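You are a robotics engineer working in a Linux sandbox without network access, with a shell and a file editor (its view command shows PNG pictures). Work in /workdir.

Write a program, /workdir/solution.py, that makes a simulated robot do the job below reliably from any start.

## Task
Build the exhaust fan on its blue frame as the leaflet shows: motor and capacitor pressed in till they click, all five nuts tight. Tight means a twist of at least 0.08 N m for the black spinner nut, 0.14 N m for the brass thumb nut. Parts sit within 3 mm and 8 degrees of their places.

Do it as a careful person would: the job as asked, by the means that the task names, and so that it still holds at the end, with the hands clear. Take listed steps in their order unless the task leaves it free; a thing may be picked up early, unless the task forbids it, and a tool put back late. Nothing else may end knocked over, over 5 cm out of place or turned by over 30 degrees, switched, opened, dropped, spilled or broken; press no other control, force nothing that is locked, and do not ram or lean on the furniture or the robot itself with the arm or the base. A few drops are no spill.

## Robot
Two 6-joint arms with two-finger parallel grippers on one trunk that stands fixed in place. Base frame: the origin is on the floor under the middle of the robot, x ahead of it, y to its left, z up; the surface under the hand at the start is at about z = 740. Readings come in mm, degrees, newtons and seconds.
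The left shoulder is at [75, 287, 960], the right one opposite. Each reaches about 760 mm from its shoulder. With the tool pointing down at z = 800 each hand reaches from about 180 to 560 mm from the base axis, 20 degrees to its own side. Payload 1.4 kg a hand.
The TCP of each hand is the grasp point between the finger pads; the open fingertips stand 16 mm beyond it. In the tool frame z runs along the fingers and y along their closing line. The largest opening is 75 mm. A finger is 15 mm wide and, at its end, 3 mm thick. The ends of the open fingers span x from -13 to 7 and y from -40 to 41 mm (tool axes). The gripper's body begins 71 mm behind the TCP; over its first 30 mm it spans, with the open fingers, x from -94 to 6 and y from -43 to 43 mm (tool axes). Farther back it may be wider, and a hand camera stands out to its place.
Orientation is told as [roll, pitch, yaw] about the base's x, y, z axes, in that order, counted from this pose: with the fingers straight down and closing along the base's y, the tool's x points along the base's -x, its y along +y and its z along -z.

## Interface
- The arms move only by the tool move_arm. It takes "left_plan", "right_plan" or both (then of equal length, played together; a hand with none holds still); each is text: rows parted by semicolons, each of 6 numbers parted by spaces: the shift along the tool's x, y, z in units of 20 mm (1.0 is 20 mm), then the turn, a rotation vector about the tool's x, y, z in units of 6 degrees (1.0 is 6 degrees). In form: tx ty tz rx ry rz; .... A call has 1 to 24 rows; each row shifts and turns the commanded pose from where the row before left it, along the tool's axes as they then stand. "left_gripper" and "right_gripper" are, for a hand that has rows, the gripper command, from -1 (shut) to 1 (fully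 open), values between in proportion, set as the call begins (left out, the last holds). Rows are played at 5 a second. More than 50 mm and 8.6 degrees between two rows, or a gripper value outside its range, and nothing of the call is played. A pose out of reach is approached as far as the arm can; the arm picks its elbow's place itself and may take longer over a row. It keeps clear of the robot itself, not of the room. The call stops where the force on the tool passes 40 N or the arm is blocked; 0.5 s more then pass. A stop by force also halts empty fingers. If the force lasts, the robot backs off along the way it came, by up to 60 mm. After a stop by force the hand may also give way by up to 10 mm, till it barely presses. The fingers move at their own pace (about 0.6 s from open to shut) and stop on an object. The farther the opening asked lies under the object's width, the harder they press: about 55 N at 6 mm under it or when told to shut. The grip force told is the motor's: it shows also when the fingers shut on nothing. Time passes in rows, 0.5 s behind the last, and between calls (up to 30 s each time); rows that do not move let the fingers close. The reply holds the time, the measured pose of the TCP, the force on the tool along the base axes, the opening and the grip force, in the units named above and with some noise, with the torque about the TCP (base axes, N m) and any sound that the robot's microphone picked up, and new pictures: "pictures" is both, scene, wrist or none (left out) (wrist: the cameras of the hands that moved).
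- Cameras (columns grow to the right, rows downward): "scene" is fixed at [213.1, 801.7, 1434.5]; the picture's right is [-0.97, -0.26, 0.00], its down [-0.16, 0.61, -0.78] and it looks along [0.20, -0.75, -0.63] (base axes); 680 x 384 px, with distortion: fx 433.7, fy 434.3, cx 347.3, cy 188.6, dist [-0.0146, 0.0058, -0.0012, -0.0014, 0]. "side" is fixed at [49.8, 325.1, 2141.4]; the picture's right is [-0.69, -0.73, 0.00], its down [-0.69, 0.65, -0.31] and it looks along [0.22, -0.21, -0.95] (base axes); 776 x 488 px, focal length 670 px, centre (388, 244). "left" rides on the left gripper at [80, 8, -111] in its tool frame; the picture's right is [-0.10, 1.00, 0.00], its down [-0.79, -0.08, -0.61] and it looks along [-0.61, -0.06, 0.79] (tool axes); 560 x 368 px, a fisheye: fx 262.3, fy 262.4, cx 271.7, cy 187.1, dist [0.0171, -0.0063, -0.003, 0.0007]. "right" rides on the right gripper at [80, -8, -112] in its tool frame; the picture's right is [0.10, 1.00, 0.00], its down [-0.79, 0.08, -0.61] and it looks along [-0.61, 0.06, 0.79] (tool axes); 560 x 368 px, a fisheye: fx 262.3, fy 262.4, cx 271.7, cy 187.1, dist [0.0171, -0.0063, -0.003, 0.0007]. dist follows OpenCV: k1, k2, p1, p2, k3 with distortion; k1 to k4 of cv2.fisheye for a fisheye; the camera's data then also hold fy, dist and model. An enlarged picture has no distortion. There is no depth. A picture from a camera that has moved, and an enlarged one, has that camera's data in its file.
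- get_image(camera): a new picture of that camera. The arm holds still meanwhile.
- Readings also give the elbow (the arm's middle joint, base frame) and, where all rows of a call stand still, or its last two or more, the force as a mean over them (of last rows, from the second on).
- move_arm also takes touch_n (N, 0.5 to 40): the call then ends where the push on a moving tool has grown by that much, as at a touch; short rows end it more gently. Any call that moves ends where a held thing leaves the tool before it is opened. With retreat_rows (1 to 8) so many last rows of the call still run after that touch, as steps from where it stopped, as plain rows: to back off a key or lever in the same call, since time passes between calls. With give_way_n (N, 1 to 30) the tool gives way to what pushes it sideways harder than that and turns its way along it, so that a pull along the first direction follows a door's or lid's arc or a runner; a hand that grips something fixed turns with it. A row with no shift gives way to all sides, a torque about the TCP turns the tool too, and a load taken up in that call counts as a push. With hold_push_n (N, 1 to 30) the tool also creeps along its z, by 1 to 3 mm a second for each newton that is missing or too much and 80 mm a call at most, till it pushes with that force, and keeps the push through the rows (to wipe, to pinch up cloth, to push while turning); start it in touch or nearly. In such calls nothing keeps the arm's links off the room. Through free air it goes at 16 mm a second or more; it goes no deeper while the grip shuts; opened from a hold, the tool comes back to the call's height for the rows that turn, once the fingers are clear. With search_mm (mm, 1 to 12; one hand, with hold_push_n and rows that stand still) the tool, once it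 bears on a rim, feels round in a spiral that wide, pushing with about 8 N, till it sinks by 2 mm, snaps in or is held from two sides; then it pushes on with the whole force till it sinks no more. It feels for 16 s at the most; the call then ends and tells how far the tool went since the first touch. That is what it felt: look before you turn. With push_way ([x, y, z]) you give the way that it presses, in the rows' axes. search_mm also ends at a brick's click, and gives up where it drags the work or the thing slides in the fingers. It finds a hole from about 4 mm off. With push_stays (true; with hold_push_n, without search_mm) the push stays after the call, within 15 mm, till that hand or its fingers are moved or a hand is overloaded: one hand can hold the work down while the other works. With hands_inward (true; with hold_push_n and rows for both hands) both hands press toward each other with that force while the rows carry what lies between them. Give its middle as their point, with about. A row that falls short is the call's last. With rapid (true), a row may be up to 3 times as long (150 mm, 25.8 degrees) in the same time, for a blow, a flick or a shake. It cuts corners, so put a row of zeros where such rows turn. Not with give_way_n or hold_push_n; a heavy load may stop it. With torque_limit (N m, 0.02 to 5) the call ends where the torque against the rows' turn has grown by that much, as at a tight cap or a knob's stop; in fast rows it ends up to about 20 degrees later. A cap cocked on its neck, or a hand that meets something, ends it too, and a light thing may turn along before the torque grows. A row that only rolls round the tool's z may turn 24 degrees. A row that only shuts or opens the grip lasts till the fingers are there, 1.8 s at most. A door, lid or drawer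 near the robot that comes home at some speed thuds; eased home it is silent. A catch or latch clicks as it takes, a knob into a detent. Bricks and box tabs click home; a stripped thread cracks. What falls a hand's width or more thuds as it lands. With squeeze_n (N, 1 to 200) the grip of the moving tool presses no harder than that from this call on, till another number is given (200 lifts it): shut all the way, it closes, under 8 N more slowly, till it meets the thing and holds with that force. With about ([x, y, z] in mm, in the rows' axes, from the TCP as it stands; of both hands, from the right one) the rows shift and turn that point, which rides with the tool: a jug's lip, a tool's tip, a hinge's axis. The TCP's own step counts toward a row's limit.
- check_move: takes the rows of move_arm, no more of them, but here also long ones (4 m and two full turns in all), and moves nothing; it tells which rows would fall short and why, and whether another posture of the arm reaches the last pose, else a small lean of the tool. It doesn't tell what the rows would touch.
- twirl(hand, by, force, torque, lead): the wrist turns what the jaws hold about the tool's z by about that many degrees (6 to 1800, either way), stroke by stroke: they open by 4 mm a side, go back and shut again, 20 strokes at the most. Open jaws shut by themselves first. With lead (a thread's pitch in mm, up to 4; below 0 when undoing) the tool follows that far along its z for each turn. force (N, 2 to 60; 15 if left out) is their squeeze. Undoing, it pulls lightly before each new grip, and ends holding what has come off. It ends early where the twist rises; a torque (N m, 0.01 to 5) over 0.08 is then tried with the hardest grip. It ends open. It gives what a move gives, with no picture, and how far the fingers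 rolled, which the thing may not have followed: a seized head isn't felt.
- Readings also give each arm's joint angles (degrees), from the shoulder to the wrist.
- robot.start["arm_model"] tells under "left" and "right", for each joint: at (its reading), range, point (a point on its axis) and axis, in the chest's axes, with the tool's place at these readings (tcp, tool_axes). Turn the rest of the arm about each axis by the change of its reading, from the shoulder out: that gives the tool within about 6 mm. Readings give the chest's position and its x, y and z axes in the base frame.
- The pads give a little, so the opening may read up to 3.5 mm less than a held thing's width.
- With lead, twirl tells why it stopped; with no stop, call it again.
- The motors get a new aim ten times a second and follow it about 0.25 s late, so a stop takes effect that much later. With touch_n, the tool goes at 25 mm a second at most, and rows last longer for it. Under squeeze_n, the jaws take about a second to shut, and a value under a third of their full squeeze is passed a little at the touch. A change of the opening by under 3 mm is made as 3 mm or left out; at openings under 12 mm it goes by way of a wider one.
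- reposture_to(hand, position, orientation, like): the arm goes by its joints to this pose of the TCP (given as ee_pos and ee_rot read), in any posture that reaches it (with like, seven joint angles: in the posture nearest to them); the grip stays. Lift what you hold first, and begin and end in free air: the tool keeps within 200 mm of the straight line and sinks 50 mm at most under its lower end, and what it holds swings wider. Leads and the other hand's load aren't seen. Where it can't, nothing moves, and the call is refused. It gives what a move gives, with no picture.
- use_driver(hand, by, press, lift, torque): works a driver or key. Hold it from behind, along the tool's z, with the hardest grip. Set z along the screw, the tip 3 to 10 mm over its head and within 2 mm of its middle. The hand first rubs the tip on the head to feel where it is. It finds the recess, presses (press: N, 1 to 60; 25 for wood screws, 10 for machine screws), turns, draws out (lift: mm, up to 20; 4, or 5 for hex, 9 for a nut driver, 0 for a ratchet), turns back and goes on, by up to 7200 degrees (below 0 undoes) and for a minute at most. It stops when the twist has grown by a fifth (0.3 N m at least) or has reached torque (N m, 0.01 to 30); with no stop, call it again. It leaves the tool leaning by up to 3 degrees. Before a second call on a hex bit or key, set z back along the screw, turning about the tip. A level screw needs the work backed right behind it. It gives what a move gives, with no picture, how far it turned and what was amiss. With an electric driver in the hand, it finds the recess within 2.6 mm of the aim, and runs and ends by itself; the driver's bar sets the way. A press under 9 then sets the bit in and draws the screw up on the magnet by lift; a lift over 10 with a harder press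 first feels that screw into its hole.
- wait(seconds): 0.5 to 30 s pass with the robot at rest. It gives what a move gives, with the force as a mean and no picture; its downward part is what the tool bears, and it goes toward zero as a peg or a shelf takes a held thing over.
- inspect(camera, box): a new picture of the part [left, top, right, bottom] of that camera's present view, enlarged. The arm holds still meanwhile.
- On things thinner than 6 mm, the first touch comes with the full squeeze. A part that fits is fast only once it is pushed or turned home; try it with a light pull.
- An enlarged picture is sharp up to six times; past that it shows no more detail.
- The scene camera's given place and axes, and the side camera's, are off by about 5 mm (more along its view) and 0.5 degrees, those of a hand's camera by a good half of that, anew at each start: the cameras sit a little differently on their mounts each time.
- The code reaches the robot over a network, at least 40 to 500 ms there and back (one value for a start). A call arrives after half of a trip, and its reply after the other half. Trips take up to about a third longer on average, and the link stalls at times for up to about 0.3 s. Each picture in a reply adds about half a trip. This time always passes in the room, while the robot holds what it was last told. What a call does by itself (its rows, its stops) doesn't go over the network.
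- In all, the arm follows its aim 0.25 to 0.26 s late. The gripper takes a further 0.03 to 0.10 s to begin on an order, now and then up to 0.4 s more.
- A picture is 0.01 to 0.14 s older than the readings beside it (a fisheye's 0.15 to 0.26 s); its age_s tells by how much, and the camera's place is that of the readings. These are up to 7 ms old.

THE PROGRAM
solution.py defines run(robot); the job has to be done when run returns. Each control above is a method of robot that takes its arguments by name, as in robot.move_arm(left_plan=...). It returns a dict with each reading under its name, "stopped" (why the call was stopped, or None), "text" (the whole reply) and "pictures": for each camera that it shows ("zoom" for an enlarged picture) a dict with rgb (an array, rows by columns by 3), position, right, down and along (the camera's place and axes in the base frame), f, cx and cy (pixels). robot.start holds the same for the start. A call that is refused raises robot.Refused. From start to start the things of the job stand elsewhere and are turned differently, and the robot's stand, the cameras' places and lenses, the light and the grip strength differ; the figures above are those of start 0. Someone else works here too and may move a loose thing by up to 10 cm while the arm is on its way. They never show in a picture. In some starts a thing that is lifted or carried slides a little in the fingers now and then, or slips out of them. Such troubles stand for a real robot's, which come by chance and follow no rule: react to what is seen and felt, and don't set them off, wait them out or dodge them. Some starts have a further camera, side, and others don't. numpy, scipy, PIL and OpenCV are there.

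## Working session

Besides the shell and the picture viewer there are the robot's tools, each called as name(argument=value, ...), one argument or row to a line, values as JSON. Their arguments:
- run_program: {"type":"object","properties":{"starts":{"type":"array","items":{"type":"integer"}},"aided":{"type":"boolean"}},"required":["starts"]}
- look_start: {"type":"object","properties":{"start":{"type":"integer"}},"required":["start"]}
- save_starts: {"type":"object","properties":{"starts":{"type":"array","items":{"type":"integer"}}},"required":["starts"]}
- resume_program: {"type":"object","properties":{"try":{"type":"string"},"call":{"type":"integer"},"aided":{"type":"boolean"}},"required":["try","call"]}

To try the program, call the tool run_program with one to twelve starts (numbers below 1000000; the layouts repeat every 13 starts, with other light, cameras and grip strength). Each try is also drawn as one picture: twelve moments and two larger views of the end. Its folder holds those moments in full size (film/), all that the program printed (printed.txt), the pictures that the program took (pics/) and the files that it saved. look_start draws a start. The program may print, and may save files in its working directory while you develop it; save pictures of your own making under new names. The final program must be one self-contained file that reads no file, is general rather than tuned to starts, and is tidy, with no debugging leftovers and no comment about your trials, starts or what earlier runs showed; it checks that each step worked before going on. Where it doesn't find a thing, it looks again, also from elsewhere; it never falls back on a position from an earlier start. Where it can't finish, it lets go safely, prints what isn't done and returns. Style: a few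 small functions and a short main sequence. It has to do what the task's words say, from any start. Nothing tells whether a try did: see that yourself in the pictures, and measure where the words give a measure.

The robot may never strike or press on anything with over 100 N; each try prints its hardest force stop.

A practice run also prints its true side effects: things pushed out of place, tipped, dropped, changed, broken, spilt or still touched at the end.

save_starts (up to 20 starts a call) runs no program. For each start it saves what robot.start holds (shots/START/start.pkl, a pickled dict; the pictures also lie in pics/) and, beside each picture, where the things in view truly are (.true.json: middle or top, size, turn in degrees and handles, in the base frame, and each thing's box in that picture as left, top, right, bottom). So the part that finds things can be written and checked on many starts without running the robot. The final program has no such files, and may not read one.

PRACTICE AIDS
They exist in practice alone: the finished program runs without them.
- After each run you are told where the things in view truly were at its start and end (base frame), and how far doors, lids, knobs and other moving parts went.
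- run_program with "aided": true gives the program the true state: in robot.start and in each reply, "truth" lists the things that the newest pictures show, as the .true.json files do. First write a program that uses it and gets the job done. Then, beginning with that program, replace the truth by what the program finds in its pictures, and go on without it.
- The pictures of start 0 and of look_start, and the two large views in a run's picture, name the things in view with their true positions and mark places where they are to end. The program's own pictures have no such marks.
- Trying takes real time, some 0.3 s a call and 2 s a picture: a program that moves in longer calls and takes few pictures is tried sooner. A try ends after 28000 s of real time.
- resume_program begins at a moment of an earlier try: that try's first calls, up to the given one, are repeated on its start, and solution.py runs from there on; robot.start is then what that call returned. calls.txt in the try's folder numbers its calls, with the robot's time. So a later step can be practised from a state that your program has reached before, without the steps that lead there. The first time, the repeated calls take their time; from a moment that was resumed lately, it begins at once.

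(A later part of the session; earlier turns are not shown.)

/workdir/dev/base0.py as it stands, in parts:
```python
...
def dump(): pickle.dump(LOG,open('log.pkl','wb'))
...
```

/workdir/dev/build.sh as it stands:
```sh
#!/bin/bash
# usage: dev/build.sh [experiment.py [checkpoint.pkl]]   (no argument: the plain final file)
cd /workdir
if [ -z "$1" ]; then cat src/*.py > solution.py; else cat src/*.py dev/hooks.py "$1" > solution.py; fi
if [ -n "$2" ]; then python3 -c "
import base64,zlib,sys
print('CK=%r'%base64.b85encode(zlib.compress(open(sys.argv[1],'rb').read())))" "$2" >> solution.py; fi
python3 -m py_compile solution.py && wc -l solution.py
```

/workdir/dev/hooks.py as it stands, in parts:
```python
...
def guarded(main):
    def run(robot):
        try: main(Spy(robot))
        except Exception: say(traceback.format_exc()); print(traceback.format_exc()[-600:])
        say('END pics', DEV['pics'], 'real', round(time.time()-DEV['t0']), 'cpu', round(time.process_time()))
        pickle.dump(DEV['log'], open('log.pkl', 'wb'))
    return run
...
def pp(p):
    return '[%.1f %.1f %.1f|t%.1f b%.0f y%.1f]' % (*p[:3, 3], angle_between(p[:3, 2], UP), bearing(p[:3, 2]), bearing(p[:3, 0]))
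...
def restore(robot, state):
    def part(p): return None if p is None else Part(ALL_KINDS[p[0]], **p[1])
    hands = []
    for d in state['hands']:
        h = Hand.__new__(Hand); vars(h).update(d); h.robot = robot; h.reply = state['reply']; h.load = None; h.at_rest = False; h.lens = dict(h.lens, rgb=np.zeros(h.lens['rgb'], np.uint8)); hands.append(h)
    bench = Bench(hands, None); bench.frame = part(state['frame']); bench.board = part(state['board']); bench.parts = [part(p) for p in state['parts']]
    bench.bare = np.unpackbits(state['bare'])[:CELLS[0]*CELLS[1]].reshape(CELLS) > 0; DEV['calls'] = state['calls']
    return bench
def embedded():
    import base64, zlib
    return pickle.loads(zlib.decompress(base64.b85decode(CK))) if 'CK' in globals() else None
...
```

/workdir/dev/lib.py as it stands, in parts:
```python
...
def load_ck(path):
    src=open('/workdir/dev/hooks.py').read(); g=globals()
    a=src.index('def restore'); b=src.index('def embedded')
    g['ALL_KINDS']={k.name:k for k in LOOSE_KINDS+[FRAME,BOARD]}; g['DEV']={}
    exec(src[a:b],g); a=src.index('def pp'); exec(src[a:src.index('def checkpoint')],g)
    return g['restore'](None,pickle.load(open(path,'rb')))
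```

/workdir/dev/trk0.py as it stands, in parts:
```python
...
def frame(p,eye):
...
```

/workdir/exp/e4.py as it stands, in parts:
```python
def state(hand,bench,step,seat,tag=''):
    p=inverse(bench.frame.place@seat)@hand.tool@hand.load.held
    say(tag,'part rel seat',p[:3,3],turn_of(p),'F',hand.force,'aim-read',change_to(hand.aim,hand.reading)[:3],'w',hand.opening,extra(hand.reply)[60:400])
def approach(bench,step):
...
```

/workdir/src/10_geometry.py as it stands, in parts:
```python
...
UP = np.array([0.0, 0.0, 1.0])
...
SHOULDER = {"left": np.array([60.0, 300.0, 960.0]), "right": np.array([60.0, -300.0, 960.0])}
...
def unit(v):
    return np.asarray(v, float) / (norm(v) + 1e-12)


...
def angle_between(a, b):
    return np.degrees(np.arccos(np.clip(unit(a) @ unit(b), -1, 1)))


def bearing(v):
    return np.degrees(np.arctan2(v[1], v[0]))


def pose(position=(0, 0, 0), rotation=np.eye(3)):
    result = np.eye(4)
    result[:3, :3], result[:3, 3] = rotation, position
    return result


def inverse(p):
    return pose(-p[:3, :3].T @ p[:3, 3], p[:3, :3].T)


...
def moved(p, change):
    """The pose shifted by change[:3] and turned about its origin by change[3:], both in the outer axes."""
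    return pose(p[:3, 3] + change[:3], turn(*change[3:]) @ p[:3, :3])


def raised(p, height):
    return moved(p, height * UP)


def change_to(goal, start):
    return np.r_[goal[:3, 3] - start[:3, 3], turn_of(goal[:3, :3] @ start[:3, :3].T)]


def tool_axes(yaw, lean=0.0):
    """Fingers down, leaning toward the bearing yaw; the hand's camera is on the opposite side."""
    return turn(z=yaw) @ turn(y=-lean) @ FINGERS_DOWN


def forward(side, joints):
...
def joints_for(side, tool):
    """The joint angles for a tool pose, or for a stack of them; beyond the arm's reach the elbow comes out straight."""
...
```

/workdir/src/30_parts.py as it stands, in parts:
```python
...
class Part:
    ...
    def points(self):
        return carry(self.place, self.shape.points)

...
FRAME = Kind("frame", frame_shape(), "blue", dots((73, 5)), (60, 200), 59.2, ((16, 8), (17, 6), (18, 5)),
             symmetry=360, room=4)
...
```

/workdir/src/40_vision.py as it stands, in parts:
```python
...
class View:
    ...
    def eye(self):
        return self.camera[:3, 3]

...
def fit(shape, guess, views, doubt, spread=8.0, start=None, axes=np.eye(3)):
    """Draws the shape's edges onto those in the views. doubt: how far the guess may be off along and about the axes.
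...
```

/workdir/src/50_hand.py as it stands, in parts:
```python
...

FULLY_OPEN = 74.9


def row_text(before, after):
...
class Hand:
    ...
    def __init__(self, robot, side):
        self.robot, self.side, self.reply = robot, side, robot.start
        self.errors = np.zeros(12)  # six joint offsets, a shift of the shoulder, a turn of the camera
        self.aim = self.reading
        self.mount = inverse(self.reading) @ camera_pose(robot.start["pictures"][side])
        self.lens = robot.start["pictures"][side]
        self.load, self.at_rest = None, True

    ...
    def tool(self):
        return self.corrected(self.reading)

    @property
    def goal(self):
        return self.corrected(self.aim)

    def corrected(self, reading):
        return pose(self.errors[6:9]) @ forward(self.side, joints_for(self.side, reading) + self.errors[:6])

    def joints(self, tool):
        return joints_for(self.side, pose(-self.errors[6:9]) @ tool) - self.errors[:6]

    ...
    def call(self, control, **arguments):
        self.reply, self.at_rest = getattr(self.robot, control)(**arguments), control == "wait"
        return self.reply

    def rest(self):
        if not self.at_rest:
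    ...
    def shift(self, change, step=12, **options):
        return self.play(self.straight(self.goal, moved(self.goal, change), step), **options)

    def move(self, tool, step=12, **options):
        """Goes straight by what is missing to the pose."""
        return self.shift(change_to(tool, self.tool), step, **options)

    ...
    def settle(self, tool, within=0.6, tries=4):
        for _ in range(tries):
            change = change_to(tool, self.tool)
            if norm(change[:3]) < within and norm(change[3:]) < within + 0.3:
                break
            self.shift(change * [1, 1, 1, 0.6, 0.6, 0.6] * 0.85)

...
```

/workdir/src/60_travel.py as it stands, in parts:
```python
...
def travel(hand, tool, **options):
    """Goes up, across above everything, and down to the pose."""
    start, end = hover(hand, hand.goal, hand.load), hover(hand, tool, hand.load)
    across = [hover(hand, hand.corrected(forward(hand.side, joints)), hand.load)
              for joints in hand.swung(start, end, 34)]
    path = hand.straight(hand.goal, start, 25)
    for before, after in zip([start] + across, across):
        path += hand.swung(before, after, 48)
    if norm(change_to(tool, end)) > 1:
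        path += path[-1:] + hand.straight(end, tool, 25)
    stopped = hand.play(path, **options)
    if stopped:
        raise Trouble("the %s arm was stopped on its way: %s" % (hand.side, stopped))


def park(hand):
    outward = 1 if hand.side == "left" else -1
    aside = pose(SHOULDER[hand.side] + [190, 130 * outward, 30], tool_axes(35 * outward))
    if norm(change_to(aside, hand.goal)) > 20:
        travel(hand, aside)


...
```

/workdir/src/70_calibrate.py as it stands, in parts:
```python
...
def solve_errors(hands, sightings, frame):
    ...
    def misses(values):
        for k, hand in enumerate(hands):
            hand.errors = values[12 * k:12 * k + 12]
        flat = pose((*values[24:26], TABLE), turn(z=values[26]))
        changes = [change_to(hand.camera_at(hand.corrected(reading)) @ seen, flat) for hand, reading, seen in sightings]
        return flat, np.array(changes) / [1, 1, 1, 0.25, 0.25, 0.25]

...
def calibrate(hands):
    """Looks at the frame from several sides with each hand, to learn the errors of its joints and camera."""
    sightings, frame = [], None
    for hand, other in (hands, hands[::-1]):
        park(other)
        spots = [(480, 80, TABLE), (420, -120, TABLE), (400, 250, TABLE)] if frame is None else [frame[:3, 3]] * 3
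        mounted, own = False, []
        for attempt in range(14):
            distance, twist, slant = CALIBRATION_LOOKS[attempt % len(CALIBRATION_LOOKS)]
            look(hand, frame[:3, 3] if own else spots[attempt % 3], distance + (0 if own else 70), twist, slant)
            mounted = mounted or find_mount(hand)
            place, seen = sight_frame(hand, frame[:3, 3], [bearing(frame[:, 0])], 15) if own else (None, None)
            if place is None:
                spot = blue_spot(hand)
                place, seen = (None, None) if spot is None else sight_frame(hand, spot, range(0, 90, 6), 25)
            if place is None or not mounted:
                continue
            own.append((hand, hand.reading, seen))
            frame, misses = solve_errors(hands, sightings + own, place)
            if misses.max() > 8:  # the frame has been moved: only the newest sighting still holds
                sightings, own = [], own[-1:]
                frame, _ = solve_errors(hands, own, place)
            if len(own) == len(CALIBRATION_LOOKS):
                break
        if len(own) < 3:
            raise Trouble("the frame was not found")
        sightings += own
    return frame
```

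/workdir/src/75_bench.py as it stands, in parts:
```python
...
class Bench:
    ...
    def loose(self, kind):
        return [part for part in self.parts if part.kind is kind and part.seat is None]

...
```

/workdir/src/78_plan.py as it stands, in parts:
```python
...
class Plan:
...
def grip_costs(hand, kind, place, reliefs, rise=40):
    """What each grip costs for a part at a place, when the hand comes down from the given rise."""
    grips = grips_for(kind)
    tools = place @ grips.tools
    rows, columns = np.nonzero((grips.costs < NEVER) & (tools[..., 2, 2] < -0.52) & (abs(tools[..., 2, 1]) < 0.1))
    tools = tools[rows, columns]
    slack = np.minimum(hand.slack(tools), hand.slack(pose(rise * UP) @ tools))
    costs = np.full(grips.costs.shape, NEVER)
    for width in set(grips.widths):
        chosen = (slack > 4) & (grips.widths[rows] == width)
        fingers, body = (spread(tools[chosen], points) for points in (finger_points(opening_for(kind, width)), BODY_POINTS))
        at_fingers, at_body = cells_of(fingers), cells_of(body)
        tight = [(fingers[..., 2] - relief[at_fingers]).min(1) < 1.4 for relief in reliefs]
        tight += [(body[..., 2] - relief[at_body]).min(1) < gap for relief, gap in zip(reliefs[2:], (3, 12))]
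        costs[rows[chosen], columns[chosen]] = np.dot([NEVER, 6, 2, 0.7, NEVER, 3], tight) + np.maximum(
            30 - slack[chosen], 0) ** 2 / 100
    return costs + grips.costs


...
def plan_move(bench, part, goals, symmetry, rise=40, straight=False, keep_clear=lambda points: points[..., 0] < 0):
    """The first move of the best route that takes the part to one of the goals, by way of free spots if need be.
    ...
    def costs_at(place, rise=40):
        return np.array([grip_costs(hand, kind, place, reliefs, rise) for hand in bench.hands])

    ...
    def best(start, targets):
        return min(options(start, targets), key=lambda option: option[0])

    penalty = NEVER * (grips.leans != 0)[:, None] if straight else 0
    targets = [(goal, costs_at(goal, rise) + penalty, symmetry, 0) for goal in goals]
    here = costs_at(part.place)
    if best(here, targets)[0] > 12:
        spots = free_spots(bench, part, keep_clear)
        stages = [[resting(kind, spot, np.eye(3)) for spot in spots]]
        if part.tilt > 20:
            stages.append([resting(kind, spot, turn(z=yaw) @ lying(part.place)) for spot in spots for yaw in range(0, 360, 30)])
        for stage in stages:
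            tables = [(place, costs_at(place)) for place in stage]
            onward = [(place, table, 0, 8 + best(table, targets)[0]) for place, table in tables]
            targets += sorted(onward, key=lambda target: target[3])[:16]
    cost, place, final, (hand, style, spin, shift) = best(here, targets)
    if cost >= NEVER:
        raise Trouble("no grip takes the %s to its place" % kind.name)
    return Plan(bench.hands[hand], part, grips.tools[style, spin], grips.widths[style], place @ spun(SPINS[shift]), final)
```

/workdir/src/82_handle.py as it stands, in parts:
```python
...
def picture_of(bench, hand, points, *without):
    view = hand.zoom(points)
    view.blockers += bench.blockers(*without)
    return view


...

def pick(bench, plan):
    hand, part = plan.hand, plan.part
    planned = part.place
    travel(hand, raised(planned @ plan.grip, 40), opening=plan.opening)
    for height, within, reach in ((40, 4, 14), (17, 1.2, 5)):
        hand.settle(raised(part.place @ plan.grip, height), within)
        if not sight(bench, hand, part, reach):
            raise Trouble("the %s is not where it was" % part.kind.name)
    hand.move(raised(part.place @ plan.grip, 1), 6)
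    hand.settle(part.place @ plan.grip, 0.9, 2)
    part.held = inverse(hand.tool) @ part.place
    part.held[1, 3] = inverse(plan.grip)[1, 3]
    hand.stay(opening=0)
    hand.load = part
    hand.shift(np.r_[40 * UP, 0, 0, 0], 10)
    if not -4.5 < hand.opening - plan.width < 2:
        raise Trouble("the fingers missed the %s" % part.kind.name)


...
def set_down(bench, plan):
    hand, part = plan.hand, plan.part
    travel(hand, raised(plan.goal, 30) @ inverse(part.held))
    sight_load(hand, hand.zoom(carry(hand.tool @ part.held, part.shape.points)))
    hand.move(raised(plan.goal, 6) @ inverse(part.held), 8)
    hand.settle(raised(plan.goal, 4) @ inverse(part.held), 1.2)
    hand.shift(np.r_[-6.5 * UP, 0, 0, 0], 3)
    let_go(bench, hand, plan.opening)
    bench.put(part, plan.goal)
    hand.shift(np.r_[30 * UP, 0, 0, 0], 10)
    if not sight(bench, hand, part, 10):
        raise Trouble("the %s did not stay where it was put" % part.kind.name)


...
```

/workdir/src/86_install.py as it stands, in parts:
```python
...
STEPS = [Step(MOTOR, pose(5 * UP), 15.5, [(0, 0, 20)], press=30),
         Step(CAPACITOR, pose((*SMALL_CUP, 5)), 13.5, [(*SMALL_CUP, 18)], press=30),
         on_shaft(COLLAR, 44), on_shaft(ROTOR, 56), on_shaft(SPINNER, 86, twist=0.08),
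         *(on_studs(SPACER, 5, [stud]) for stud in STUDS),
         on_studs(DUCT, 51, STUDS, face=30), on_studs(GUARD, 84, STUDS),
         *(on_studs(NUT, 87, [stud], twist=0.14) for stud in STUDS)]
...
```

```bash
cd /workdir && python3 - <<'E'
p='src/78_plan.py'; s=open(p).read()
s=s.replace("(abs(tools[..., 2, 1]) < 0.1))","(abs(tools[..., 2, 1]) < 0.66))")
s=s.replace('''    return costs + grips.costs
''','''    return costs + grips.costs + 8 * abs((place @ grips.tools)[..., 2, 1])
''')
s=s.replace('''        for stage in stages:
            tables = [(place, costs_at(place)) for place in stage]
            onward = [(place, table, 0, 8 + best(table, targets)[0]) for place, table in tables]
''','''        for stage, freedom in zip(stages, (0, kind.symmetry)):
            tables = [(place, costs_at(place)) for place in stage]
            onward = [(place, table, freedom, 8 + best(table, targets)[0]) for place, table in tables]
''')
open(p,'w').write(s)
p='src/82_handle.py'; s=open(p).read()
s=s.replace('''def pick(bench, plan):
    hand, part = plan.hand, plan.part
    planned = part.place
    travel(hand, raised(planned @ plan.grip, 40), opening=plan.opening)
    for height, within, reach in ((40, 4, 14), (17, 1.2, 5)):
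        hand.settle(raised(part.place @ plan.grip, height), within)
''','''def backed_off(tool, distance):
    """The pose moved as nearly upward as the fingers can go without moving sideways."""
    return moved(tool, distance * unit(UP - tool[2, 1] * tool[:3, 1]))


def pick(bench, plan):
    hand, part = plan.hand, plan.part
    travel(hand, backed_off(part.place @ plan.grip, 40), opening=plan.opening)
    for height, within, reach in ((40, 4, 14), (17, 1.2, 5)):
        hand.settle(backed_off(part.place @ plan.grip, height), within)
''')
s=s.replace("hand.move(raised(part.place @ plan.grip, 1), 6)","hand.move(backed_off(part.place @ plan.grip, 1), 6)")
s=s.replace("    hand.shift(np.r_[30 * UP, 0, 0, 0], 10)\n","    hand.move(backed_off(hand.tool, 30), 10)\n")
open(p,'w').write(s)
E
python3 - <<'E'
import sys,glob; sys.path.insert(0,'/workdir/dev')
import lib
from lib import *
b=load_ck(glob.glob('runs/012_start0/ck_*frame.pkl')[0]); pp=lib.pp
for st in STEPS[:5]+STEPS[5:]:
  m=b.loose(st.kind)[0]
  for k in range(4):
    t0=time.time(); p=plan_move(b,m,[b.frame.place@st.seat],st.kind.symmetry,rise=st.entry+12,straight=st.twist>0); t=m.place@p.grip; u=p.goal@p.grip
    print(m.kind.name,p.hand.side,p.final,pp(m.place),pp(p.goal),p.width,'lean %.0f %.0f'%(angle_between(t[:3,2],-UP),angle_between(u[:3,2],-UP)),p.hand.joints(t).round(),p.hand.joints(u).round(),'%.1fs'%(time.time()-t0))
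    m.place=p.goal
    if p.final: m.seat=st.seat; break
E
cat > exp/e5.py <<'E'
def main(robot):
    bench=restore(robot,embedded()); L,R=bench.hands; park(L); F=bench.frame.place; out=[]
    tool=pose(F[:3,3]+[0,0,125],tool_axes(bearing(F[:3,3]-SHOULDER['right']))); travel(R,tool); R.settle(tool)
    for name,d in(('tang',np.r_[tool[:3,1],0,0,0]),('rad',np.r_[-tool[:3,0],0,0,0]),('up',np.r_[UP,0,0,0]),('roll',np.r_[0,0,0,UP]*.7),('tip',np.r_[0,0,0,tool[:3,0]]*.7),('nod',np.r_[0,0,0,tool[:3,1]]*.7)):
        for s in [1.5]*4+[-1.5]*6+[1.5]*2:
            R.shift(d*s); v=picture_of(bench,R,bench.frame.points[::5],bench.frame); P,q=fit(FRAME.shape,F,[v],[8,8,8,3,3,3],12)
            out.append((name,R.aim,R.reading,R.tool,F@inverse(P)@R.tool,R.reply['right_joint angles'],q))
    pickle.dump(out,open('hyst.pkl','wb'))
run=guarded(main)
E
dev/build.sh exp/e5.py runs/012_start0/ck_107_frame.pkl
```

```text
motor left False [571.8 -138.5 763.5|t89.7 b95 y-174.4] [470.0 96.0 740.0|t0.0 b0 y40.0] 7.9 lean 45 45 [-32.  74.  43.  26. -31.  47.] [ -7.  65.  66.  60. -45. -72.] 3.0s
motor left True [470.0 96.0 740.0|t0.0 b0 y40.0] [299.9 50.2 746.6|t0.3 b82 y-0.1] 7.9 lean 0 0 [-21.  50.  75.  54.  -1. -90.] [-39.  30. 108.  41.  -1. -69.] 0.1s
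capacitor right False [418.4 -299.1 749.3|t90.8 b19 y137.1] [544.0 -177.3 750.9|t90.8 b120 y-121.7] 20.3 lean 6 6 [  3.  54.  78.  53.   0. -17.] [ 25.  61.  62.  56.  -6. -96.] 4.4s
capacitor right False [544.0 -177.3 750.9|t90.8 b120 y-121.7] [436.0 -294.0 740.0|t0.0 b0 y70.0] 20.3 lean 46 45 [ 29.  62.  65.  52. -46.  88.] [-24.  46. 112.  25.  45.  84.] 4.4s
capacitor right True [436.0 -294.0 740.0|t0.0 b0 y70.0] [352.8 50.1 746.5|t0.3 b82 y-0.1] 20.3 lean 10 10 [  2.  35. 105.  35.  10. -68.] [49. 50. 75. 46. -7. 48.] 0.2s
collar right True [445.7 -107.8 740.0|t0.0 b-0 y-125.0] [300.0 50.3 785.6|t0.3 b82 y49.9] 17.7 lean 0 0 [20. 49. 87. 43.  0. 85.] [ 60.  48.  76.  54.   0. -51.] 0.4s
rotor right True [545.3 -273.3 739.4|t0.2 b24 y10.0] [300.0 50.4 797.6|t0.3 b82 y69.9] 23.7 lean 10 10 [  3.  59.  62.  48.   3. -17.] [ 56.  39.  84.  47.   4. -24.] 0.3s
spinner nut right True [340.7 -285.8 740.0|t0.0 b0 y-7.0] [300.0 50.5 827.6|t0.3 b82 y39.9] 25.8 lean 0 0 [ -6.  25. 131.  23.   0.  80.] [49. 38. 83. 57.  0. 89.] 0.3s
spacer right True [362.7 -82.8 748.0|t0.0 b0 y90.0] [233.8 -15.7 746.9|t0.3 b82 y69.9] 14.0 lean 5 5 [ 39.  33.  99.  44.   4. -52.] [ 59.  27. 108.  39.   1. -11.] 0.3s
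spacer right True [362.7 -132.8 748.0|t0.0 b0 y90.0] [234.1 116.3 746.3|t0.3 b82 y69.9] 14.0 lean 15 15 [ 28.  23. 114.  35.  13. -62.] [67. 42. 84. 38.  1. -4.] 0.2s
spacer right True [362.7 -182.8 748.0|t0.0 b0 y90.0] [365.8 -15.9 746.8|t0.3 b82 y39.9] 14.0 lean 10 10 [ 23.  21. 116.  37.   9. -67.] [43. 39. 88. 42. -0.  2.] 0.2s
spacer right True [362.7 -232.8 748.0|t0.0 b0 y90.0] [366.1 116.0 746.2|t0.3 b82 y79.9] 14.0 lean 25 25 [  6.  17. 123.  36.  25. -84.] [ 52.  49.  72.  35.  12. -27.] 0.2s
duct left True [369.7 309.2 740.0|t0.0 b-0 y-96.0] [300.0 50.4 792.6|t0.3 b82 y-90.1] 19.0 lean 0 0 [ 12.  35. 106.  38.  -1.  18.] [-32.  22. 112.  45.  -1. -31.] 0.1s
guard left True [551.7 257.2 740.0|t0.0 b0 y178.0] [300.0 50.5 825.6|t0.3 b82 y179.9] 41.3 lean 0 0 [-10.  60.  59.  59.  -1.  92.] [-51.  26.  97.  55.  -1.  49.] 0.5s
thumb nut right True [232.7 -320.8 740.0|t0.0 b0 y77.0] [233.9 -15.3 828.9|t0.3 b82 y159.9] 22.5 lean 0 0 [ -6.  14. 147.  16.   0.  -4.] [ 61.  28.  99.  51.   0. -20.] 0.5s
thumb nut right True [484.7 -207.8 740.0|t0.0 b0 y107.0] [234.1 116.7 828.3|t0.3 b82 y149.9] 22.5 lean 0 0 [ 6. 50. 84. 45.  0. 78.] [61. 44. 73. 61.  0. 91.] 0.3s
thumb nut right True [280.7 -316.8 740.0|t0.0 b0 y-39.0] [365.9 -15.6 828.8|t0.3 b82 y-50.1] 22.5 lean 0 0 [-10.  21. 138.  20.   0.  28.] [37. 37. 85. 57.  0. 86.] 0.3s
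thumb nut left True [207.7 -135.8 740.0|t0.0 b-0 y-171.0] [366.1 116.4 828.2|t0.3 b82 y-110.1] 22.5 lean 0 0 [-77.  55.  74.  49.  -1.  85.] [-37.  28.  99.  51.  -1.  63.] 0.3s
1484 solution.py
```

resume_program(
  try="012_start0",
  call=107,
)

```text
start 0: the program ran to its end; ended at 335 s after 223 calls; force stops 0; side effects: none; picture: runs/013_start0/film.png
truly, at the start (base frame, mm): blue exhaust fan frame middle [466.0, 63.0, 791.0], turned -93.0 degrees; yellow shaft collar middle [451.0, -110.0, 746.0], turned -125.0 degrees; small red rotor middle [282.0, 52.0, 755.0], turned -121.0 degrees; cream duct ring middle [375.0, 307.0, 756.0], turned -96.0 degrees; small black guard middle [557.0, 255.0, 759.0], turned 178.0 degrees; long spacer middle [368.0, -85.0, 786.0], turned 90.0 degrees; long spacer middle [368.0, -135.0, 786.0], turned 90.0 degrees; long spacer middle [368.0, -185.0, 786.0], turned 90.0 degrees; long spacer middle [368.0, -235.0, 786.0], turned 90.0 degrees; small grey motor middle [569.0, -94.0, 762.0], turned -175.0 degrees; small round capacitor middle [447.0, -293.0, 750.0], turned -71.0 degrees; black spinner nut middle [346.0, -288.0, 749.0], turned -7.0 degrees; brass thumb nut middle [238.0, -323.0, 747.0], turned 77.0 degrees; brass thumb nut middle [490.0, -210.0, 747.0], turned 107.0 degrees; brass thumb nut middle [286.0, -319.0, 747.0], turned -39.0 degrees; brass thumb nut middle [213.0, -138.0, 747.0], turned -171.0 degrees
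truly, at the end (base frame, mm): blue exhaust fan frame middle [308.0, 51.0, 791.0], turned 0.0 degrees; yellow shaft collar middle [451.0, -110.0, 746.0], turned -125.0 degrees; small red rotor middle [552.0, -273.0, 755.0], turned 10.0 degrees; cream duct ring middle [375.0, 307.0, 756.0], turned -96.0 degrees; small black guard middle [557.0, 255.0, 759.0], turned 178.0 degrees; long spacer middle [368.0, -85.0, 786.0], turned 90.0 degrees; long spacer middle [368.0, -135.0, 786.0], turned 90.0 degrees; long spacer middle [368.0, -185.0, 786.0], turned 90.0 degrees; long spacer middle [368.0, -235.0, 786.0], turned 90.0 degrees; small grey motor middle [569.0, -94.0, 762.0], turned -175.0 degrees; small round capacitor middle [447.0, -293.0, 750.0], turned -71.0 degrees; black spinner nut middle [346.0, -288.0, 749.0], turned -7.0 degrees; brass thumb nut middle [238.0, -323.0, 747.0], turned 77.0 degrees; brass thumb nut middle [490.0, -210.0, 747.0], turned 107.0 degrees; brass thumb nut middle [286.0, -319.0, 747.0], turned -39.0 degrees; brass thumb nut middle [213.0, -138.0, 747.0], turned -171.0 degrees
```

```bash
cd /workdir && cat runs/013_start0/dev.txt | cut -c1-200; python3 - <<'E'
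import sys; sys.path.insert(0,'/workdir/dev')
from lib import *
H=pickle.load(open('runs/013_start0/hyst.pkl','rb'))
np.set_printoptions(precision=2,suppress=True,linewidth=220,formatter={'float':lambda v:'%5.2f'%v})
A=H[0][3][:3,:3]; K=np.kron(np.eye(2),A.T); last=None
for name,aim,rd,tool,true,j,q in H:
    if name!=last: print(name); a0,r0=aim,rd; last=name
    print('read',K@change_to(rd,r0),'aim-read',K@change_to(aim,rd),'true-read',K@change_to(true,tool),'dq',(joints_for('right',true)-joints_for('right',tool)).round(2))
E
```

```text
 334.4 #330 END pics 72 real 326 cpu 9
tang
read [ 0.00  0.00  0.00  0.00  0.00  0.00] aim-read [ 2.17 -0.60 -1.15  0.28  0.05 -0.60] true-read [ 1.96 -0.92  0.93  0.02  0.21  0.32] dq [-0.14 -0.28  0.75 -0.27 -0.02  0.18]
read [-0.23  1.61  0.10 -0.00  0.00 -0.20] aim-read [ 2.40 -0.69 -1.25  0.28  0.05 -0.40] true-read [ 2.09 -1.31  0.67  0.03  0.18  0.36] dq [-0.18 -0.36  0.82 -0.28 -0.02  0.18]
read [ 0.30  2.22  0.10  0.00  0.10 -0.30] aim-read [ 1.86  0.22 -1.25  0.27 -0.05 -0.30] true-read [ 2.11 -1.30  0.95  0.03  0.21  0.38] dq [-0.18 -0.32  0.83 -0.30 -0.03  0.20]
read [ 0.51  3.41  0.20  0.00  0.10 -0.50] aim-read [ 1.64  0.55 -1.35  0.27 -0.05 -0.10] true-read [ 1.91 -1.16  0.61  0.03  0.16  0.40] dq [-0.17 -0.33  0.76 -0.26 -0.03  0.24]
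read [ 0.44  2.24  0.20  0.00  0.10 -0.30] aim-read [ 1.72  0.20 -1.35  0.27 -0.05 -0.30] true-read [ 2.08  0.02  0.57  0.05  0.17  0.21] dq [ 0.00 -0.36  0.81 -0.27 -0.05  0.21]
read [ 0.59  1.05  0.30  0.00  0.10 -0.20] aim-read [ 1.57 -0.13 -1.45  0.27 -0.05 -0.40] true-read [ 2.05  1.11  0.42  0.05  0.16  0.11] dq [ 0.14 -0.38  0.80 -0.26 -0.05  0.26]
read [ 0.67 -0.09  0.40  0.10  0.10 -0.10] aim-read [ 1.50 -0.51 -1.55  0.18 -0.05 -0.50] true-read [ 2.33  1.17  0.52 -0.05  0.24  0.15] dq [ 0.11 -0.35  0.79 -0.20  0.05  0.26]
read [ 1.01 -1.90  0.50  0.10  0.20  0.00] aim-read [ 1.17 -0.22 -1.65  0.18 -0.15 -0.60] true-read [ 2.34  1.06  0.58 -0.04  0.21  0.17] dq [ 0.10 -0.39  0.87 -0.27  0.04  0.26]
read [ 1.16 -3.09  0.60  0.10  0.20  0.00] aim-read [ 1.02 -0.55 -1.75  0.19 -0.15 -0.60] true-read [ 2.15  1.29  0.43 -0.02  0.24  0.15] dq [ 0.14 -0.31  0.70 -0.15  0.02  0.29]
read [ 1.26 -4.01  0.30  0.10  0.20  0.00] aim-read [ 0.93 -1.15 -1.45  0.19 -0.15 -0.60] true-read [ 1.96  1.15  0.52 -0.03  0.20  0.14] dq [ 0.12 -0.30  0.70 -0.20  0.03  0.26]
read [ 0.94 -2.70 -0.10  0.10  0.10 -0.10] aim-read [ 1.24 -0.94 -1.05  0.19 -0.05 -0.50] true-read [ 2.02 -0.10  0.64 -0.02  0.29  0.26] dq [-0.04 -0.20  0.56 -0.07  0.02  0.21]
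read [ 0.81 -1.65 -0.00  0.10  0.10 -0.20] aim-read [ 1.36 -0.47 -1.15  0.18 -0.05 -0.40] true-read [ 2.16 -1.18  0.42 -0.02  0.23  0.34] dq [-0.19 -0.32  0.71 -0.16  0.02  0.15]
rad
read [ 0.00  0.00  0.00  0.00  0.00  0.00] aim-read [ 2.23 -0.76  0.84  0.19  0.35 -0.30] true-read [ 1.96 -1.41 -0.14 -0.00  0.05  0.41] dq [-0.21 -0.50  0.88 -0.32 -0.00  0.20]
read [-1.64 -0.45 -1.20 -0.00 -0.10  0.10] aim-read [ 2.38 -0.31  2.03  0.19  0.45 -0.40] true-read [ 2.04 -0.95 -0.38 -0.01  0.07  0.31] dq [-0.15 -0.52  0.86 -0.26  0.01  0.16]
read [-3.28 -0.18 -0.50 -0.00 -0.10 -0.00] aim-read [ 2.52 -0.59  1.32  0.20  0.45 -0.30] true-read [ 1.94 -1.21 -0.12  0.00  0.12  0.41] dq [-0.18 -0.43  0.77 -0.22 -0.00  0.22]
read [-4.61 -0.72 -0.70 -0.00 -0.10  0.10] aim-read [ 2.36 -0.06  1.52  0.19  0.45 -0.40] true-read [ 2.05 -0.67 -0.26  0.02  0.11  0.30] dq [-0.10 -0.49  0.84 -0.25 -0.02  0.20]
read [-2.17 -0.34  1.10  0.01  0.40  0.00] aim-read [ 1.41 -0.44 -0.27  0.18 -0.05 -0.30] true-read [ 2.21 -0.94  0.09  0.00  0.19  0.39] dq [-0.15 -0.42  0.80 -0.20 -0.00  0.23]
read [ 1.02 -0.82  3.20  0.02  1.00  0.10] aim-read [-0.29  0.05 -2.36  0.17 -0.65 -0.40] true-read [ 2.50 -0.41  0.81 -0.03  0.31  0.28] dq [-0.09 -0.32  0.81 -0.18  0.03  0.19]
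read [ 1.88 -0.44  3.00  0.02  1.00  0.00] aim-read [ 0.34 -0.32 -2.16  0.17 -0.65 -0.30] true-read [ 2.59 -0.72  0.98  0.00  0.31  0.37] dq [-0.12 -0.34  0.89 -0.24  0.00  0.25]
read [ 3.74 -0.74  3.20  0.02  0.90  0.10] aim-read [-0.02 -0.01 -2.35  0.17 -0.55 -0.40] true-read [ 2.37 -0.35  0.74 -0.01  0.38  0.28] dq [-0.07 -0.18  0.57 -0.00  0.01  0.20]
read [ 5.13 -0.11  3.19  0.02  0.90  0.00] aim-read [ 0.08 -0.63 -2.34  0.17 -0.55 -0.30] true-read [ 2.49 -0.93  0.82 -0.00  0.39  0.36] dq [-0.15 -0.20  0.62 -0.03  0.00  0.21]
read [ 7.02 -0.55  3.59  0.02  1.00  0.10] aim-read [-0.31 -0.18 -2.74  0.17 -0.65 -0.40] true-read [ 2.43 -0.47  0.52 -0.01  0.34  0.25] dq [-0.09 -0.25  0.63 -0.04  0.01  0.17]
read [ 4.55 -0.08  1.89  0.01  0.50  0.00] aim-read [ 0.66 -0.66 -1.04  0.18 -0.15 -0.30] true-read [ 2.21 -0.94  0.13  0.02  0.28  0.35] dq [-0.14 -0.28  0.58 -0.02 -0.02  0.21]
read [ 1.33  0.18 -0.10 -0.00 -0.10 -0.00] aim-read [ 2.39 -0.93  0.95  0.20  0.45 -0.30] true-read [ 2.02 -1.18 -0.46  0.05  0.15  0.34] dq [-0.16 -0.41  0.66 -0.10 -0.05  0.18]
up
read [ 0.00  0.00  0.00  0.00  0.00  0.00] aim-read [ 2.92 -1.05  0.55  0.20  0.45 -0.30] true-read [ 2.05 -1.29 -0.34  0.04  0.08  0.33] dq [-0.18 -0.51  0.84 -0.25 -0.04  0.16]
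read [ 0.47 -0.20 -1.10  0.00  0.10  0.00] aim-read [ 2.47 -0.85  0.15  0.19  0.35 -0.30] true-read [ 1.97 -1.05  0.30  0.04  0.11  0.33] dq [-0.15 -0.42  0.84 -0.31 -0.04  0.18]
read [ 1.07 -0.73 -1.60  0.00  0.20  0.00] aim-read [ 1.87 -0.31 -0.85  0.19  0.25 -0.30] true-read [ 1.83 -0.52  0.35  0.04  0.15  0.32] dq [-0.08 -0.33  0.70 -0.21 -0.04  0.24]
read [ 0.74 -0.51 -3.60  0.00  0.20  0.00] aim-read [ 2.22 -0.54 -0.36  0.19  0.25 -0.30] true-read [ 1.93 -0.70 -0.03  0.05  0.18  0.31] dq [-0.10 -0.34  0.63 -0.11 -0.05  0.22]
read [ 2.37 -0.77 -2.20  0.01  0.60  0.00] aim-read [ 0.57 -0.27 -0.25  0.18 -0.15 -0.30] true-read [ 2.10 -0.42  0.05  0.03  0.15  0.32] dq [-0.07 -0.42  0.79 -0.21 -0.03  0.25]
read [ 2.27 -0.58 -2.00  0.01  0.50  0.00] aim-read [ 0.67 -0.47  1.05  0.18 -0.05 -0.30] true-read [ 2.17 -0.58 -0.07  0.05  0.28  0.31] dq [-0.08 -0.28  0.53  0.03 -0.05  0.23]
read [ 2.49 -0.25 -1.50  0.01  0.60  0.00] aim-read [ 0.43 -0.80  2.05  0.18 -0.15 -0.30] true-read [ 2.26 -0.87 -0.15  0.04  0.20  0.30] dq [-0.12 -0.41  0.73 -0.12 -0.04  0.18]
read [ 2.69 -0.14  0.20  0.01  0.60  0.00] aim-read [ 0.22 -0.91  1.85  0.18 -0.15 -0.30] true-read [ 2.08 -0.94 -0.04  0.05  0.21  0.30] dq [-0.13 -0.35  0.64 -0.09 -0.05  0.17]
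read [ 2.39 -0.06  2.00  0.01  0.50  0.00] aim-read [ 0.51 -0.99  1.55  0.18 -0.05 -0.30] true-read [ 2.39 -0.99 -0.35  0.06  0.24  0.29] dq [-0.13 -0.41  0.68 -0.04 -0.06  0.16]
read [ 3.05 -0.87  3.40  0.01  0.70  0.00] aim-read [-0.16 -0.18  1.65  0.18 -0.25 -0.30] true-read [ 2.29 -0.20 -0.17  0.05  0.17  0.30] dq [-0.04 -0.46  0.81 -0.18 -0.05  0.26]
read [ 3.08 -0.65  3.10  0.01  0.60  0.00] aim-read [-0.17 -0.40  0.45  0.18 -0.15 -0.30] true-read [ 2.25 -0.40  0.16  0.06  0.29  0.28] dq [-0.06 -0.28  0.58 -0.01 -0.06  0.23]
read [ 0.77 -0.65  1.30  0.10  0.20  0.00] aim-read [ 2.14 -0.40  0.75  0.09  0.25 -0.30] true-read [ 2.14 -0.47  0.11 -0.03  0.16  0.28] dq [-0.10 -0.41  0.78 -0.21  0.03  0.18]
roll
read [ 0.00  0.00  0.00  0.00  0.00  0.00] aim-read [ 2.57 -0.45  1.15  0.12  0.34 -0.65] true-read [ 2.11 -0.92 -0.09 -0.01  0.17  0.42] dq [-0.16 -0.40  0.73 -0.16  0.01  0.26]
read [ 0.16 -0.47  0.20  0.00  0.10 -1.00] aim-read [ 2.40  0.03  0.95  0.15  0.24 -0.70] true-read [ 2.08 -1.07 -0.06  0.02  0.16  0.45] dq [-0.17 -0.40  0.73 -0.17 -0.02  0.29]
read [ 1.34  0.54  0.90  0.01  0.30 -1.90] aim-read [ 1.21 -0.97  0.26  0.16  0.03 -0.85] true-read [ 2.18 -1.12  0.21  0.03  0.16  0.42] dq [-0.17 -0.42  0.82 -0.24 -0.03  0.25]
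read [ 1.16 -0.43  1.00  0.01  0.30 -2.90] aim-read [ 1.37  0.01  0.16  0.19  0.02 -0.90] true-read [ 2.10 -0.89  0.07  0.07  0.21  0.36] dq [-0.12 -0.33  0.65 -0.10 -0.07  0.25]
read [ 1.85 -1.02  1.40  0.02  0.40 -2.80] aim-read [ 0.70  0.59 -0.24  0.16 -0.07  0.05] true-read [ 2.31 -0.35  0.34  0.07  0.24  0.25] dq [-0.04 -0.36  0.76 -0.16 -0.07  0.21]
read [ 1.90 -1.30  1.40  0.02  0.40 -2.30] aim-read [ 0.66  0.86 -0.25  0.13 -0.06  0.60] true-read [ 2.24  0.19  0.25  0.04  0.23  0.10] dq [ 0.03 -0.35  0.72 -0.14 -0.04  0.13]
read [ 1.13 -1.01  1.00  0.01  0.30 -1.30] aim-read [ 1.45  0.56  0.15  0.11  0.04  0.65] true-read [ 1.99  0.57  0.03  0.06  0.20  0.09] dq [ 0.08 -0.32  0.62 -0.09 -0.05  0.17]
read [ 0.99 -1.04  0.80 -0.09  0.20 -0.10] aim-read [ 1.60  0.58  0.35  0.19  0.15  0.50] true-read [ 2.24  0.84  0.12  0.10  0.24  0.04] dq [ 0.14 -0.35  0.69 -0.11 -0.10  0.17]
read [ 1.13 -1.01  1.10 -0.09  0.20  0.90] aim-read [ 1.47  0.54  0.05  0.16  0.15  0.55] true-read [ 2.26  0.86  0.01  0.06  0.26 -0.03] dq [ 0.13 -0.33  0.63 -0.04 -0.06  0.10]
read [ 1.18 -0.93  1.00 -0.09  0.30  1.80] aim-read [ 1.43  0.45  0.14  0.14  0.06  0.70] true-read [ 2.33  0.85  0.15  0.04  0.12  0.05] dq [ 0.11 -0.52  0.98 -0.34 -0.04  0.16]
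read [ 2.07 -1.05  1.60 -0.09  0.40  1.80] aim-read [ 0.53  0.58 -0.45  0.16 -0.04 -0.35] true-read [ 2.27  0.73  0.20  0.06  0.22  0.10] dq [ 0.10 -0.38  0.76 -0.17 -0.06  0.20]
read [ 1.42  0.12  1.40  0.01  0.30  1.10] aim-read [ 1.17 -0.58 -0.25  0.09  0.05 -0.70] true-read [ 2.37 -0.79  0.25 -0.04  0.23  0.36] dq [-0.14 -0.38  0.78 -0.17  0.04  0.21]
tip
read [ 0.00  0.00  0.00  0.00  0.00  0.00] aim-read [ 0.65 -0.43 -0.45  0.13 -0.02 -0.30] true-read [ 2.20 -1.03  0.22 -0.07  0.21  0.44] dq [-0.19 -0.36  0.73 -0.16  0.07  0.24]
read [ 0.03  0.22  0.00  0.80 -0.02 -0.28] aim-read [ 0.63 -0.61 -0.45  0.37  0.01  0.00] true-read [ 2.20 -0.51  0.20 -0.03  0.21  0.31] dq [-0.10 -0.35  0.71 -0.14  0.03  0.21]
read [-0.20 -0.83 -0.10  1.80 -0.04 -0.45] aim-read [ 0.87  0.48 -0.34  0.41  0.04  0.21] true-read [ 2.26 -0.98  0.12 -0.05  0.24  0.35] dq [-0.17 -0.34  0.68 -0.09  0.06  0.18]
read [-0.48 -0.52 -0.40  2.80 -0.06 -0.43] aim-read [ 1.15  0.21 -0.04  0.45  0.07  0.21] true-read [ 2.34 -0.88  0.19 -0.06  0.19  0.29] dq [-0.15 -0.42  0.82 -0.20  0.06  0.14]
read [-0.57 -1.55 -0.30  2.50 -0.05 -0.24] aim-read [ 1.24  1.20 -0.14 -0.29  0.06 -0.01] true-read [ 2.33  0.57 -0.00  0.11  0.17  0.09] dq [ 0.10 -0.45  0.83 -0.20 -0.10  0.19]
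read [ 1.18 -1.29  1.50  1.70  0.27 -0.06] aim-read [-0.52  0.90 -1.94 -0.54 -0.27 -0.22] true-read [ 2.70  0.72  0.76  0.17  0.31  0.10] dq [ 0.14 -0.34  0.85 -0.18 -0.17  0.25]
read [-1.93 -1.23 -1.50  0.49 -0.41  0.31] aim-read [ 2.58  0.80  1.05 -0.37  0.39 -0.62] true-read [ 1.79  0.70  0.00  0.19  0.10  0.15] dq [ 0.14 -0.38  0.70 -0.20 -0.19  0.29]
read [ 0.15 -1.19  0.40 -0.50  0.01  0.29] aim-read [ 0.49  0.73 -0.85 -0.42 -0.04 -0.62] true-read [ 2.24  0.68  0.17  0.18  0.22  0.13] dq [ 0.14 -0.36  0.72 -0.13 -0.18  0.26]
read [ 0.37 -1.59  0.40 -1.50  0.02  0.26] aim-read [ 0.27  1.08 -0.85 -0.46 -0.07 -0.62] true-read [ 2.20  0.72  0.28  0.15  0.23  0.14] dq [ 0.13 -0.35  0.72 -0.15 -0.15  0.27]
read [-0.26 -0.91  0.10 -2.50 -0.06  0.24] aim-read [ 0.89  0.37 -0.55 -0.49 -0.00 -0.62] true-read [ 2.15  0.66  0.03  0.18  0.18  0.13] dq [ 0.13 -0.41  0.76 -0.19 -0.18  0.26]
read [-0.36  0.36  0.10 -2.20 -0.06  0.04] aim-read [ 0.99 -0.87 -0.55  0.25  0.01 -0.40] true-read [ 2.10 -0.99 -0.02  0.01  0.20  0.33] dq [-0.15 -0.36  0.68 -0.12 -0.01  0.18]
read [ 0.53 -0.12  0.30 -1.30  0.03 -0.23] aim-read [ 0.12 -0.35 -0.75  0.38 -0.06 -0.10] true-read [ 2.17 -0.89  0.43  0.02  0.29  0.32] dq [-0.13 -0.25  0.59 -0.05 -0.02  0.19]
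nod
read [ 0.00  0.00  0.00  0.00  0.00  0.00] aim-read [ 1.77 -0.12  1.54  0.36  0.39 -0.10] true-read [ 1.72 -0.74 -0.29  0.04  0.02  0.32] dq [-0.11 -0.50  0.83 -0.32 -0.03  0.21]
read [-0.08  0.42  0.70  0.12  0.90 -0.10] aim-read [ 1.88 -0.53  0.94  0.24  0.55 -0.01] true-read [ 1.49 -1.23 -0.10 -0.06 -0.01  0.41] dq [-0.21 -0.48  0.83 -0.37  0.06  0.20]
read [-0.52  0.48  1.10  0.04  2.00 -0.10] aim-read [ 2.36 -0.59  0.64  0.31  0.49 -0.01] true-read [ 1.46 -1.25 -0.10  0.02  0.02  0.40] dq [-0.19 -0.45  0.80 -0.33 -0.01  0.21]
read [-0.71  0.73  1.20  0.07  3.10 -0.10] aim-read [ 2.60 -0.85  0.63  0.27  0.44 -0.02] true-read [ 1.41 -1.49  0.05 -0.02 -0.11  0.39] dq [-0.23 -0.63  1.15 -0.63  0.03  0.16]
read [ 2.89 -0.03  3.70  0.07  3.10  0.00] aim-read [-1.04 -0.08 -1.96  0.28 -0.61 -0.12] true-read [ 2.09 -0.62  1.08 -0.02  0.26  0.28] dq [-0.11 -0.30  0.85 -0.30  0.03  0.17]
read [ 2.61  0.27  3.70  0.04  1.90  0.00] aim-read [-0.81 -0.39 -2.06  0.31 -0.46 -0.11] true-read [ 2.22 -0.89  0.89  0.04  0.26  0.28] dq [-0.12 -0.31  0.83 -0.25 -0.03  0.15]
read [ 2.42  0.53  3.60  0.22  1.00 -0.10] aim-read [-0.66 -0.64 -2.05  0.14 -0.60 -0.01] true-read [ 2.23 -1.32  1.10 -0.02  0.36  0.36] dq [-0.21 -0.18  0.64 -0.11  0.03  0.15]
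read [ 2.53 -0.03  3.30  0.20 -0.20 -0.10] aim-read [-0.80 -0.09 -1.85  0.18 -0.45 -0.00] true-read [ 2.56 -0.72  0.54  0.04  0.31  0.35] dq [-0.11 -0.33  0.78 -0.13 -0.03  0.24]
read [ 2.61 -0.09  3.00  0.27 -1.41  0.01] aim-read [-0.91 -0.03 -1.65  0.11 -0.30 -0.10] true-read [ 2.46 -0.62  0.77 -0.02  0.40  0.26] dq [-0.11 -0.17  0.55  0.02  0.01  0.15]
read [ 2.53  0.33  2.30  0.25 -2.21 -0.09] aim-read [-0.86 -0.45 -1.04  0.13 -0.55 -0.00] true-read [ 2.49 -0.99  0.64  0.01  0.38  0.34] dq [-0.15 -0.21  0.57  0.01 -0.01  0.19]
read [ 0.06  0.08 -0.70  0.25 -2.31 -0.09] aim-read [ 1.64 -0.20  2.05  0.13  0.60 -0.00] true-read [ 2.02 -0.78 -0.36  0.03  0.15  0.34] dq [-0.12 -0.39  0.62 -0.08 -0.04  0.22]
read [-0.05  0.28 -1.00  0.17 -1.30 -0.10] aim-read [ 1.78 -0.40  2.45  0.20  0.65 -0.00] true-read [ 1.71 -0.94 -0.32  0.10  0.16  0.34] dq [-0.11 -0.31  0.50 -0.04 -0.10  0.23]
```

```bash
cd /workdir && python3 - <<'E'
p='src/50_hand.py'; s=open(p).read()
s=s.replace('''FULLY_OPEN = 74.9
''','''FULLY_OPEN = 74.9
GEAR_PLAY = np.array([0.15, 0, 0, 0.1, 0.1, 0.08])  # how far each link can trail its motor
''')
s=s.replace('''        self.aim = self.reading
''','''        self.aim, self.angles = self.reading, joints_for(side, self.reading)
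''')
s=s.replace('''        return self.corrected(self.reading)
''','''        return self.corrected(self.angles)
''')
s=s.replace('''        return self.corrected(self.aim)

    def corrected(self, reading):
        return pose(self.errors[6:9]) @ forward(self.side, joints_for(self.side, reading) + self.errors[:6])
''','''        return self.corrected(joints_for(self.side, self.aim))

    def corrected(self, angles):
        return pose(self.errors[6:9]) @ forward(self.side, angles + self.errors[:6])
''')
s=s.replace('''control == "wait"
''','''control == "wait"
        motors = joints_for(self.side, self.reading)
        self.angles = np.clip(self.angles, motors - GEAR_PLAY, motors + GEAR_PLAY)
''')
open(p,'w').write(s)
p='src/60_travel.py'; s=open(p).read()
s=s.replace("hand.corrected(forward(hand.side, joints))","hand.corrected(joints)")
open(p,'w').write(s)
p='src/70_calibrate.py'; s=open(p).read()
s=s.replace("hand.corrected(reading)) @ seen, flat) for hand, reading, seen","hand.corrected(angles)) @ seen, flat) for hand, angles, seen").replace("(hand, hand.reading, seen)","(hand, hand.angles, seen)")
open(p,'w').write(s)
p='dev/hooks.py'; s=open(p).read()
s=s.replace("hands.append(h)\n","hands.append(h); h.angles = d.get('angles', joints_for(h.side, h.reading))\n")
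open(p,'w').write(s)
E
dev/build.sh exp/e4.py runs/012_start0/ck_107_frame.pkl
```

```text
1516 solution.py
```

resume_program(
  try="012_start0",
  call=107,
  aided=true,
)

```text
start 0: the program ran to its end; ended at 181 s after 7 calls; force stops 0; side effects: none; picture: runs/014_start0/film.png
truly, at the start (base frame, mm): blue exhaust fan frame middle [466.0, 63.0, 791.0], turned -93.0 degrees; yellow shaft collar middle [451.0, -110.0, 746.0], turned -125.0 degrees; small red rotor middle [282.0, 52.0, 755.0], turned -121.0 degrees; cream duct ring middle [375.0, 307.0, 756.0], turned -96.0 degrees; small black guard middle [557.0, 255.0, 759.0], turned 178.0 degrees; long spacer middle [368.0, -85.0, 786.0], turned 90.0 degrees; long spacer middle [368.0, -135.0, 786.0], turned 90.0 degrees; long spacer middle [368.0, -185.0, 786.0], turned 90.0 degrees; long spacer middle [368.0, -235.0, 786.0], turned 90.0 degrees; small grey motor middle [569.0, -94.0, 762.0], turned -175.0 degrees; small round capacitor middle [447.0, -293.0, 750.0], turned -71.0 degrees; black spinner nut middle [346.0, -288.0, 749.0], turned -7.0 degrees; brass thumb nut middle [238.0, -323.0, 747.0], turned 77.0 degrees; brass thumb nut middle [490.0, -210.0, 747.0], turned 107.0 degrees; brass thumb nut middle [286.0, -319.0, 747.0], turned -39.0 degrees; brass thumb nut middle [213.0, -138.0, 747.0], turned -171.0 degrees
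truly, at the end (base frame, mm): blue exhaust fan frame middle [308.0, 51.0, 791.0], turned 0.0 degrees; yellow shaft collar middle [451.0, -110.0, 746.0], turned -125.0 degrees; small red rotor middle [552.0, -273.0, 755.0], turned 10.0 degrees; cream duct ring middle [375.0, 307.0, 756.0], turned -96.0 degrees; small black guard middle [557.0, 255.0, 759.0], turned 178.0 degrees; long spacer middle [368.0, -85.0, 786.0], turned 90.0 degrees; long spacer middle [368.0, -135.0, 786.0], turned 90.0 degrees; long spacer middle [368.0, -185.0, 786.0], turned 90.0 degrees; long spacer middle [368.0, -235.0, 786.0], turned 90.0 degrees; small grey motor middle [569.0, -94.0, 762.0], turned -175.0 degrees; small round capacitor middle [447.0, -293.0, 750.0], turned -71.0 degrees; black spinner nut middle [346.0, -288.0, 749.0], turned -7.0 degrees; brass thumb nut middle [238.0, -323.0, 747.0], turned 77.0 degrees; brass thumb nut middle [490.0, -210.0, 747.0], turned 107.0 degrees; brass thumb nut middle [286.0, -319.0, 747.0], turned -39.0 degrees; brass thumb nut middle [213.0, -138.0, 747.0], turned -171.0 degrees
,seat=approach(bench,step); hand=plan.hand; lower(bench,step,plan,seat)
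              ~~~~~~~~^^^^^^^^^^^^
  File "solution.py", line 1483, in approach
    plan=fetch(bench,part,[bench.frame.place@step.seat],step.kind.symmetry,rise=step.entry+12,straight=step.twist>0)
  File "solution.py", line 1281, in fetch
    pick(bench, plan)
    ~~~~^^^^^^^^^^^^^
  File "solution.py", line 1443, in f
    r = inner(*a, **k); show(r, *a, **k); return r
  File "solution.py", line 1241, in pick
    raise Trouble("the %s is not where it was" % part.kind.name)
<run_path>.Trouble: the motor is not where it was
```

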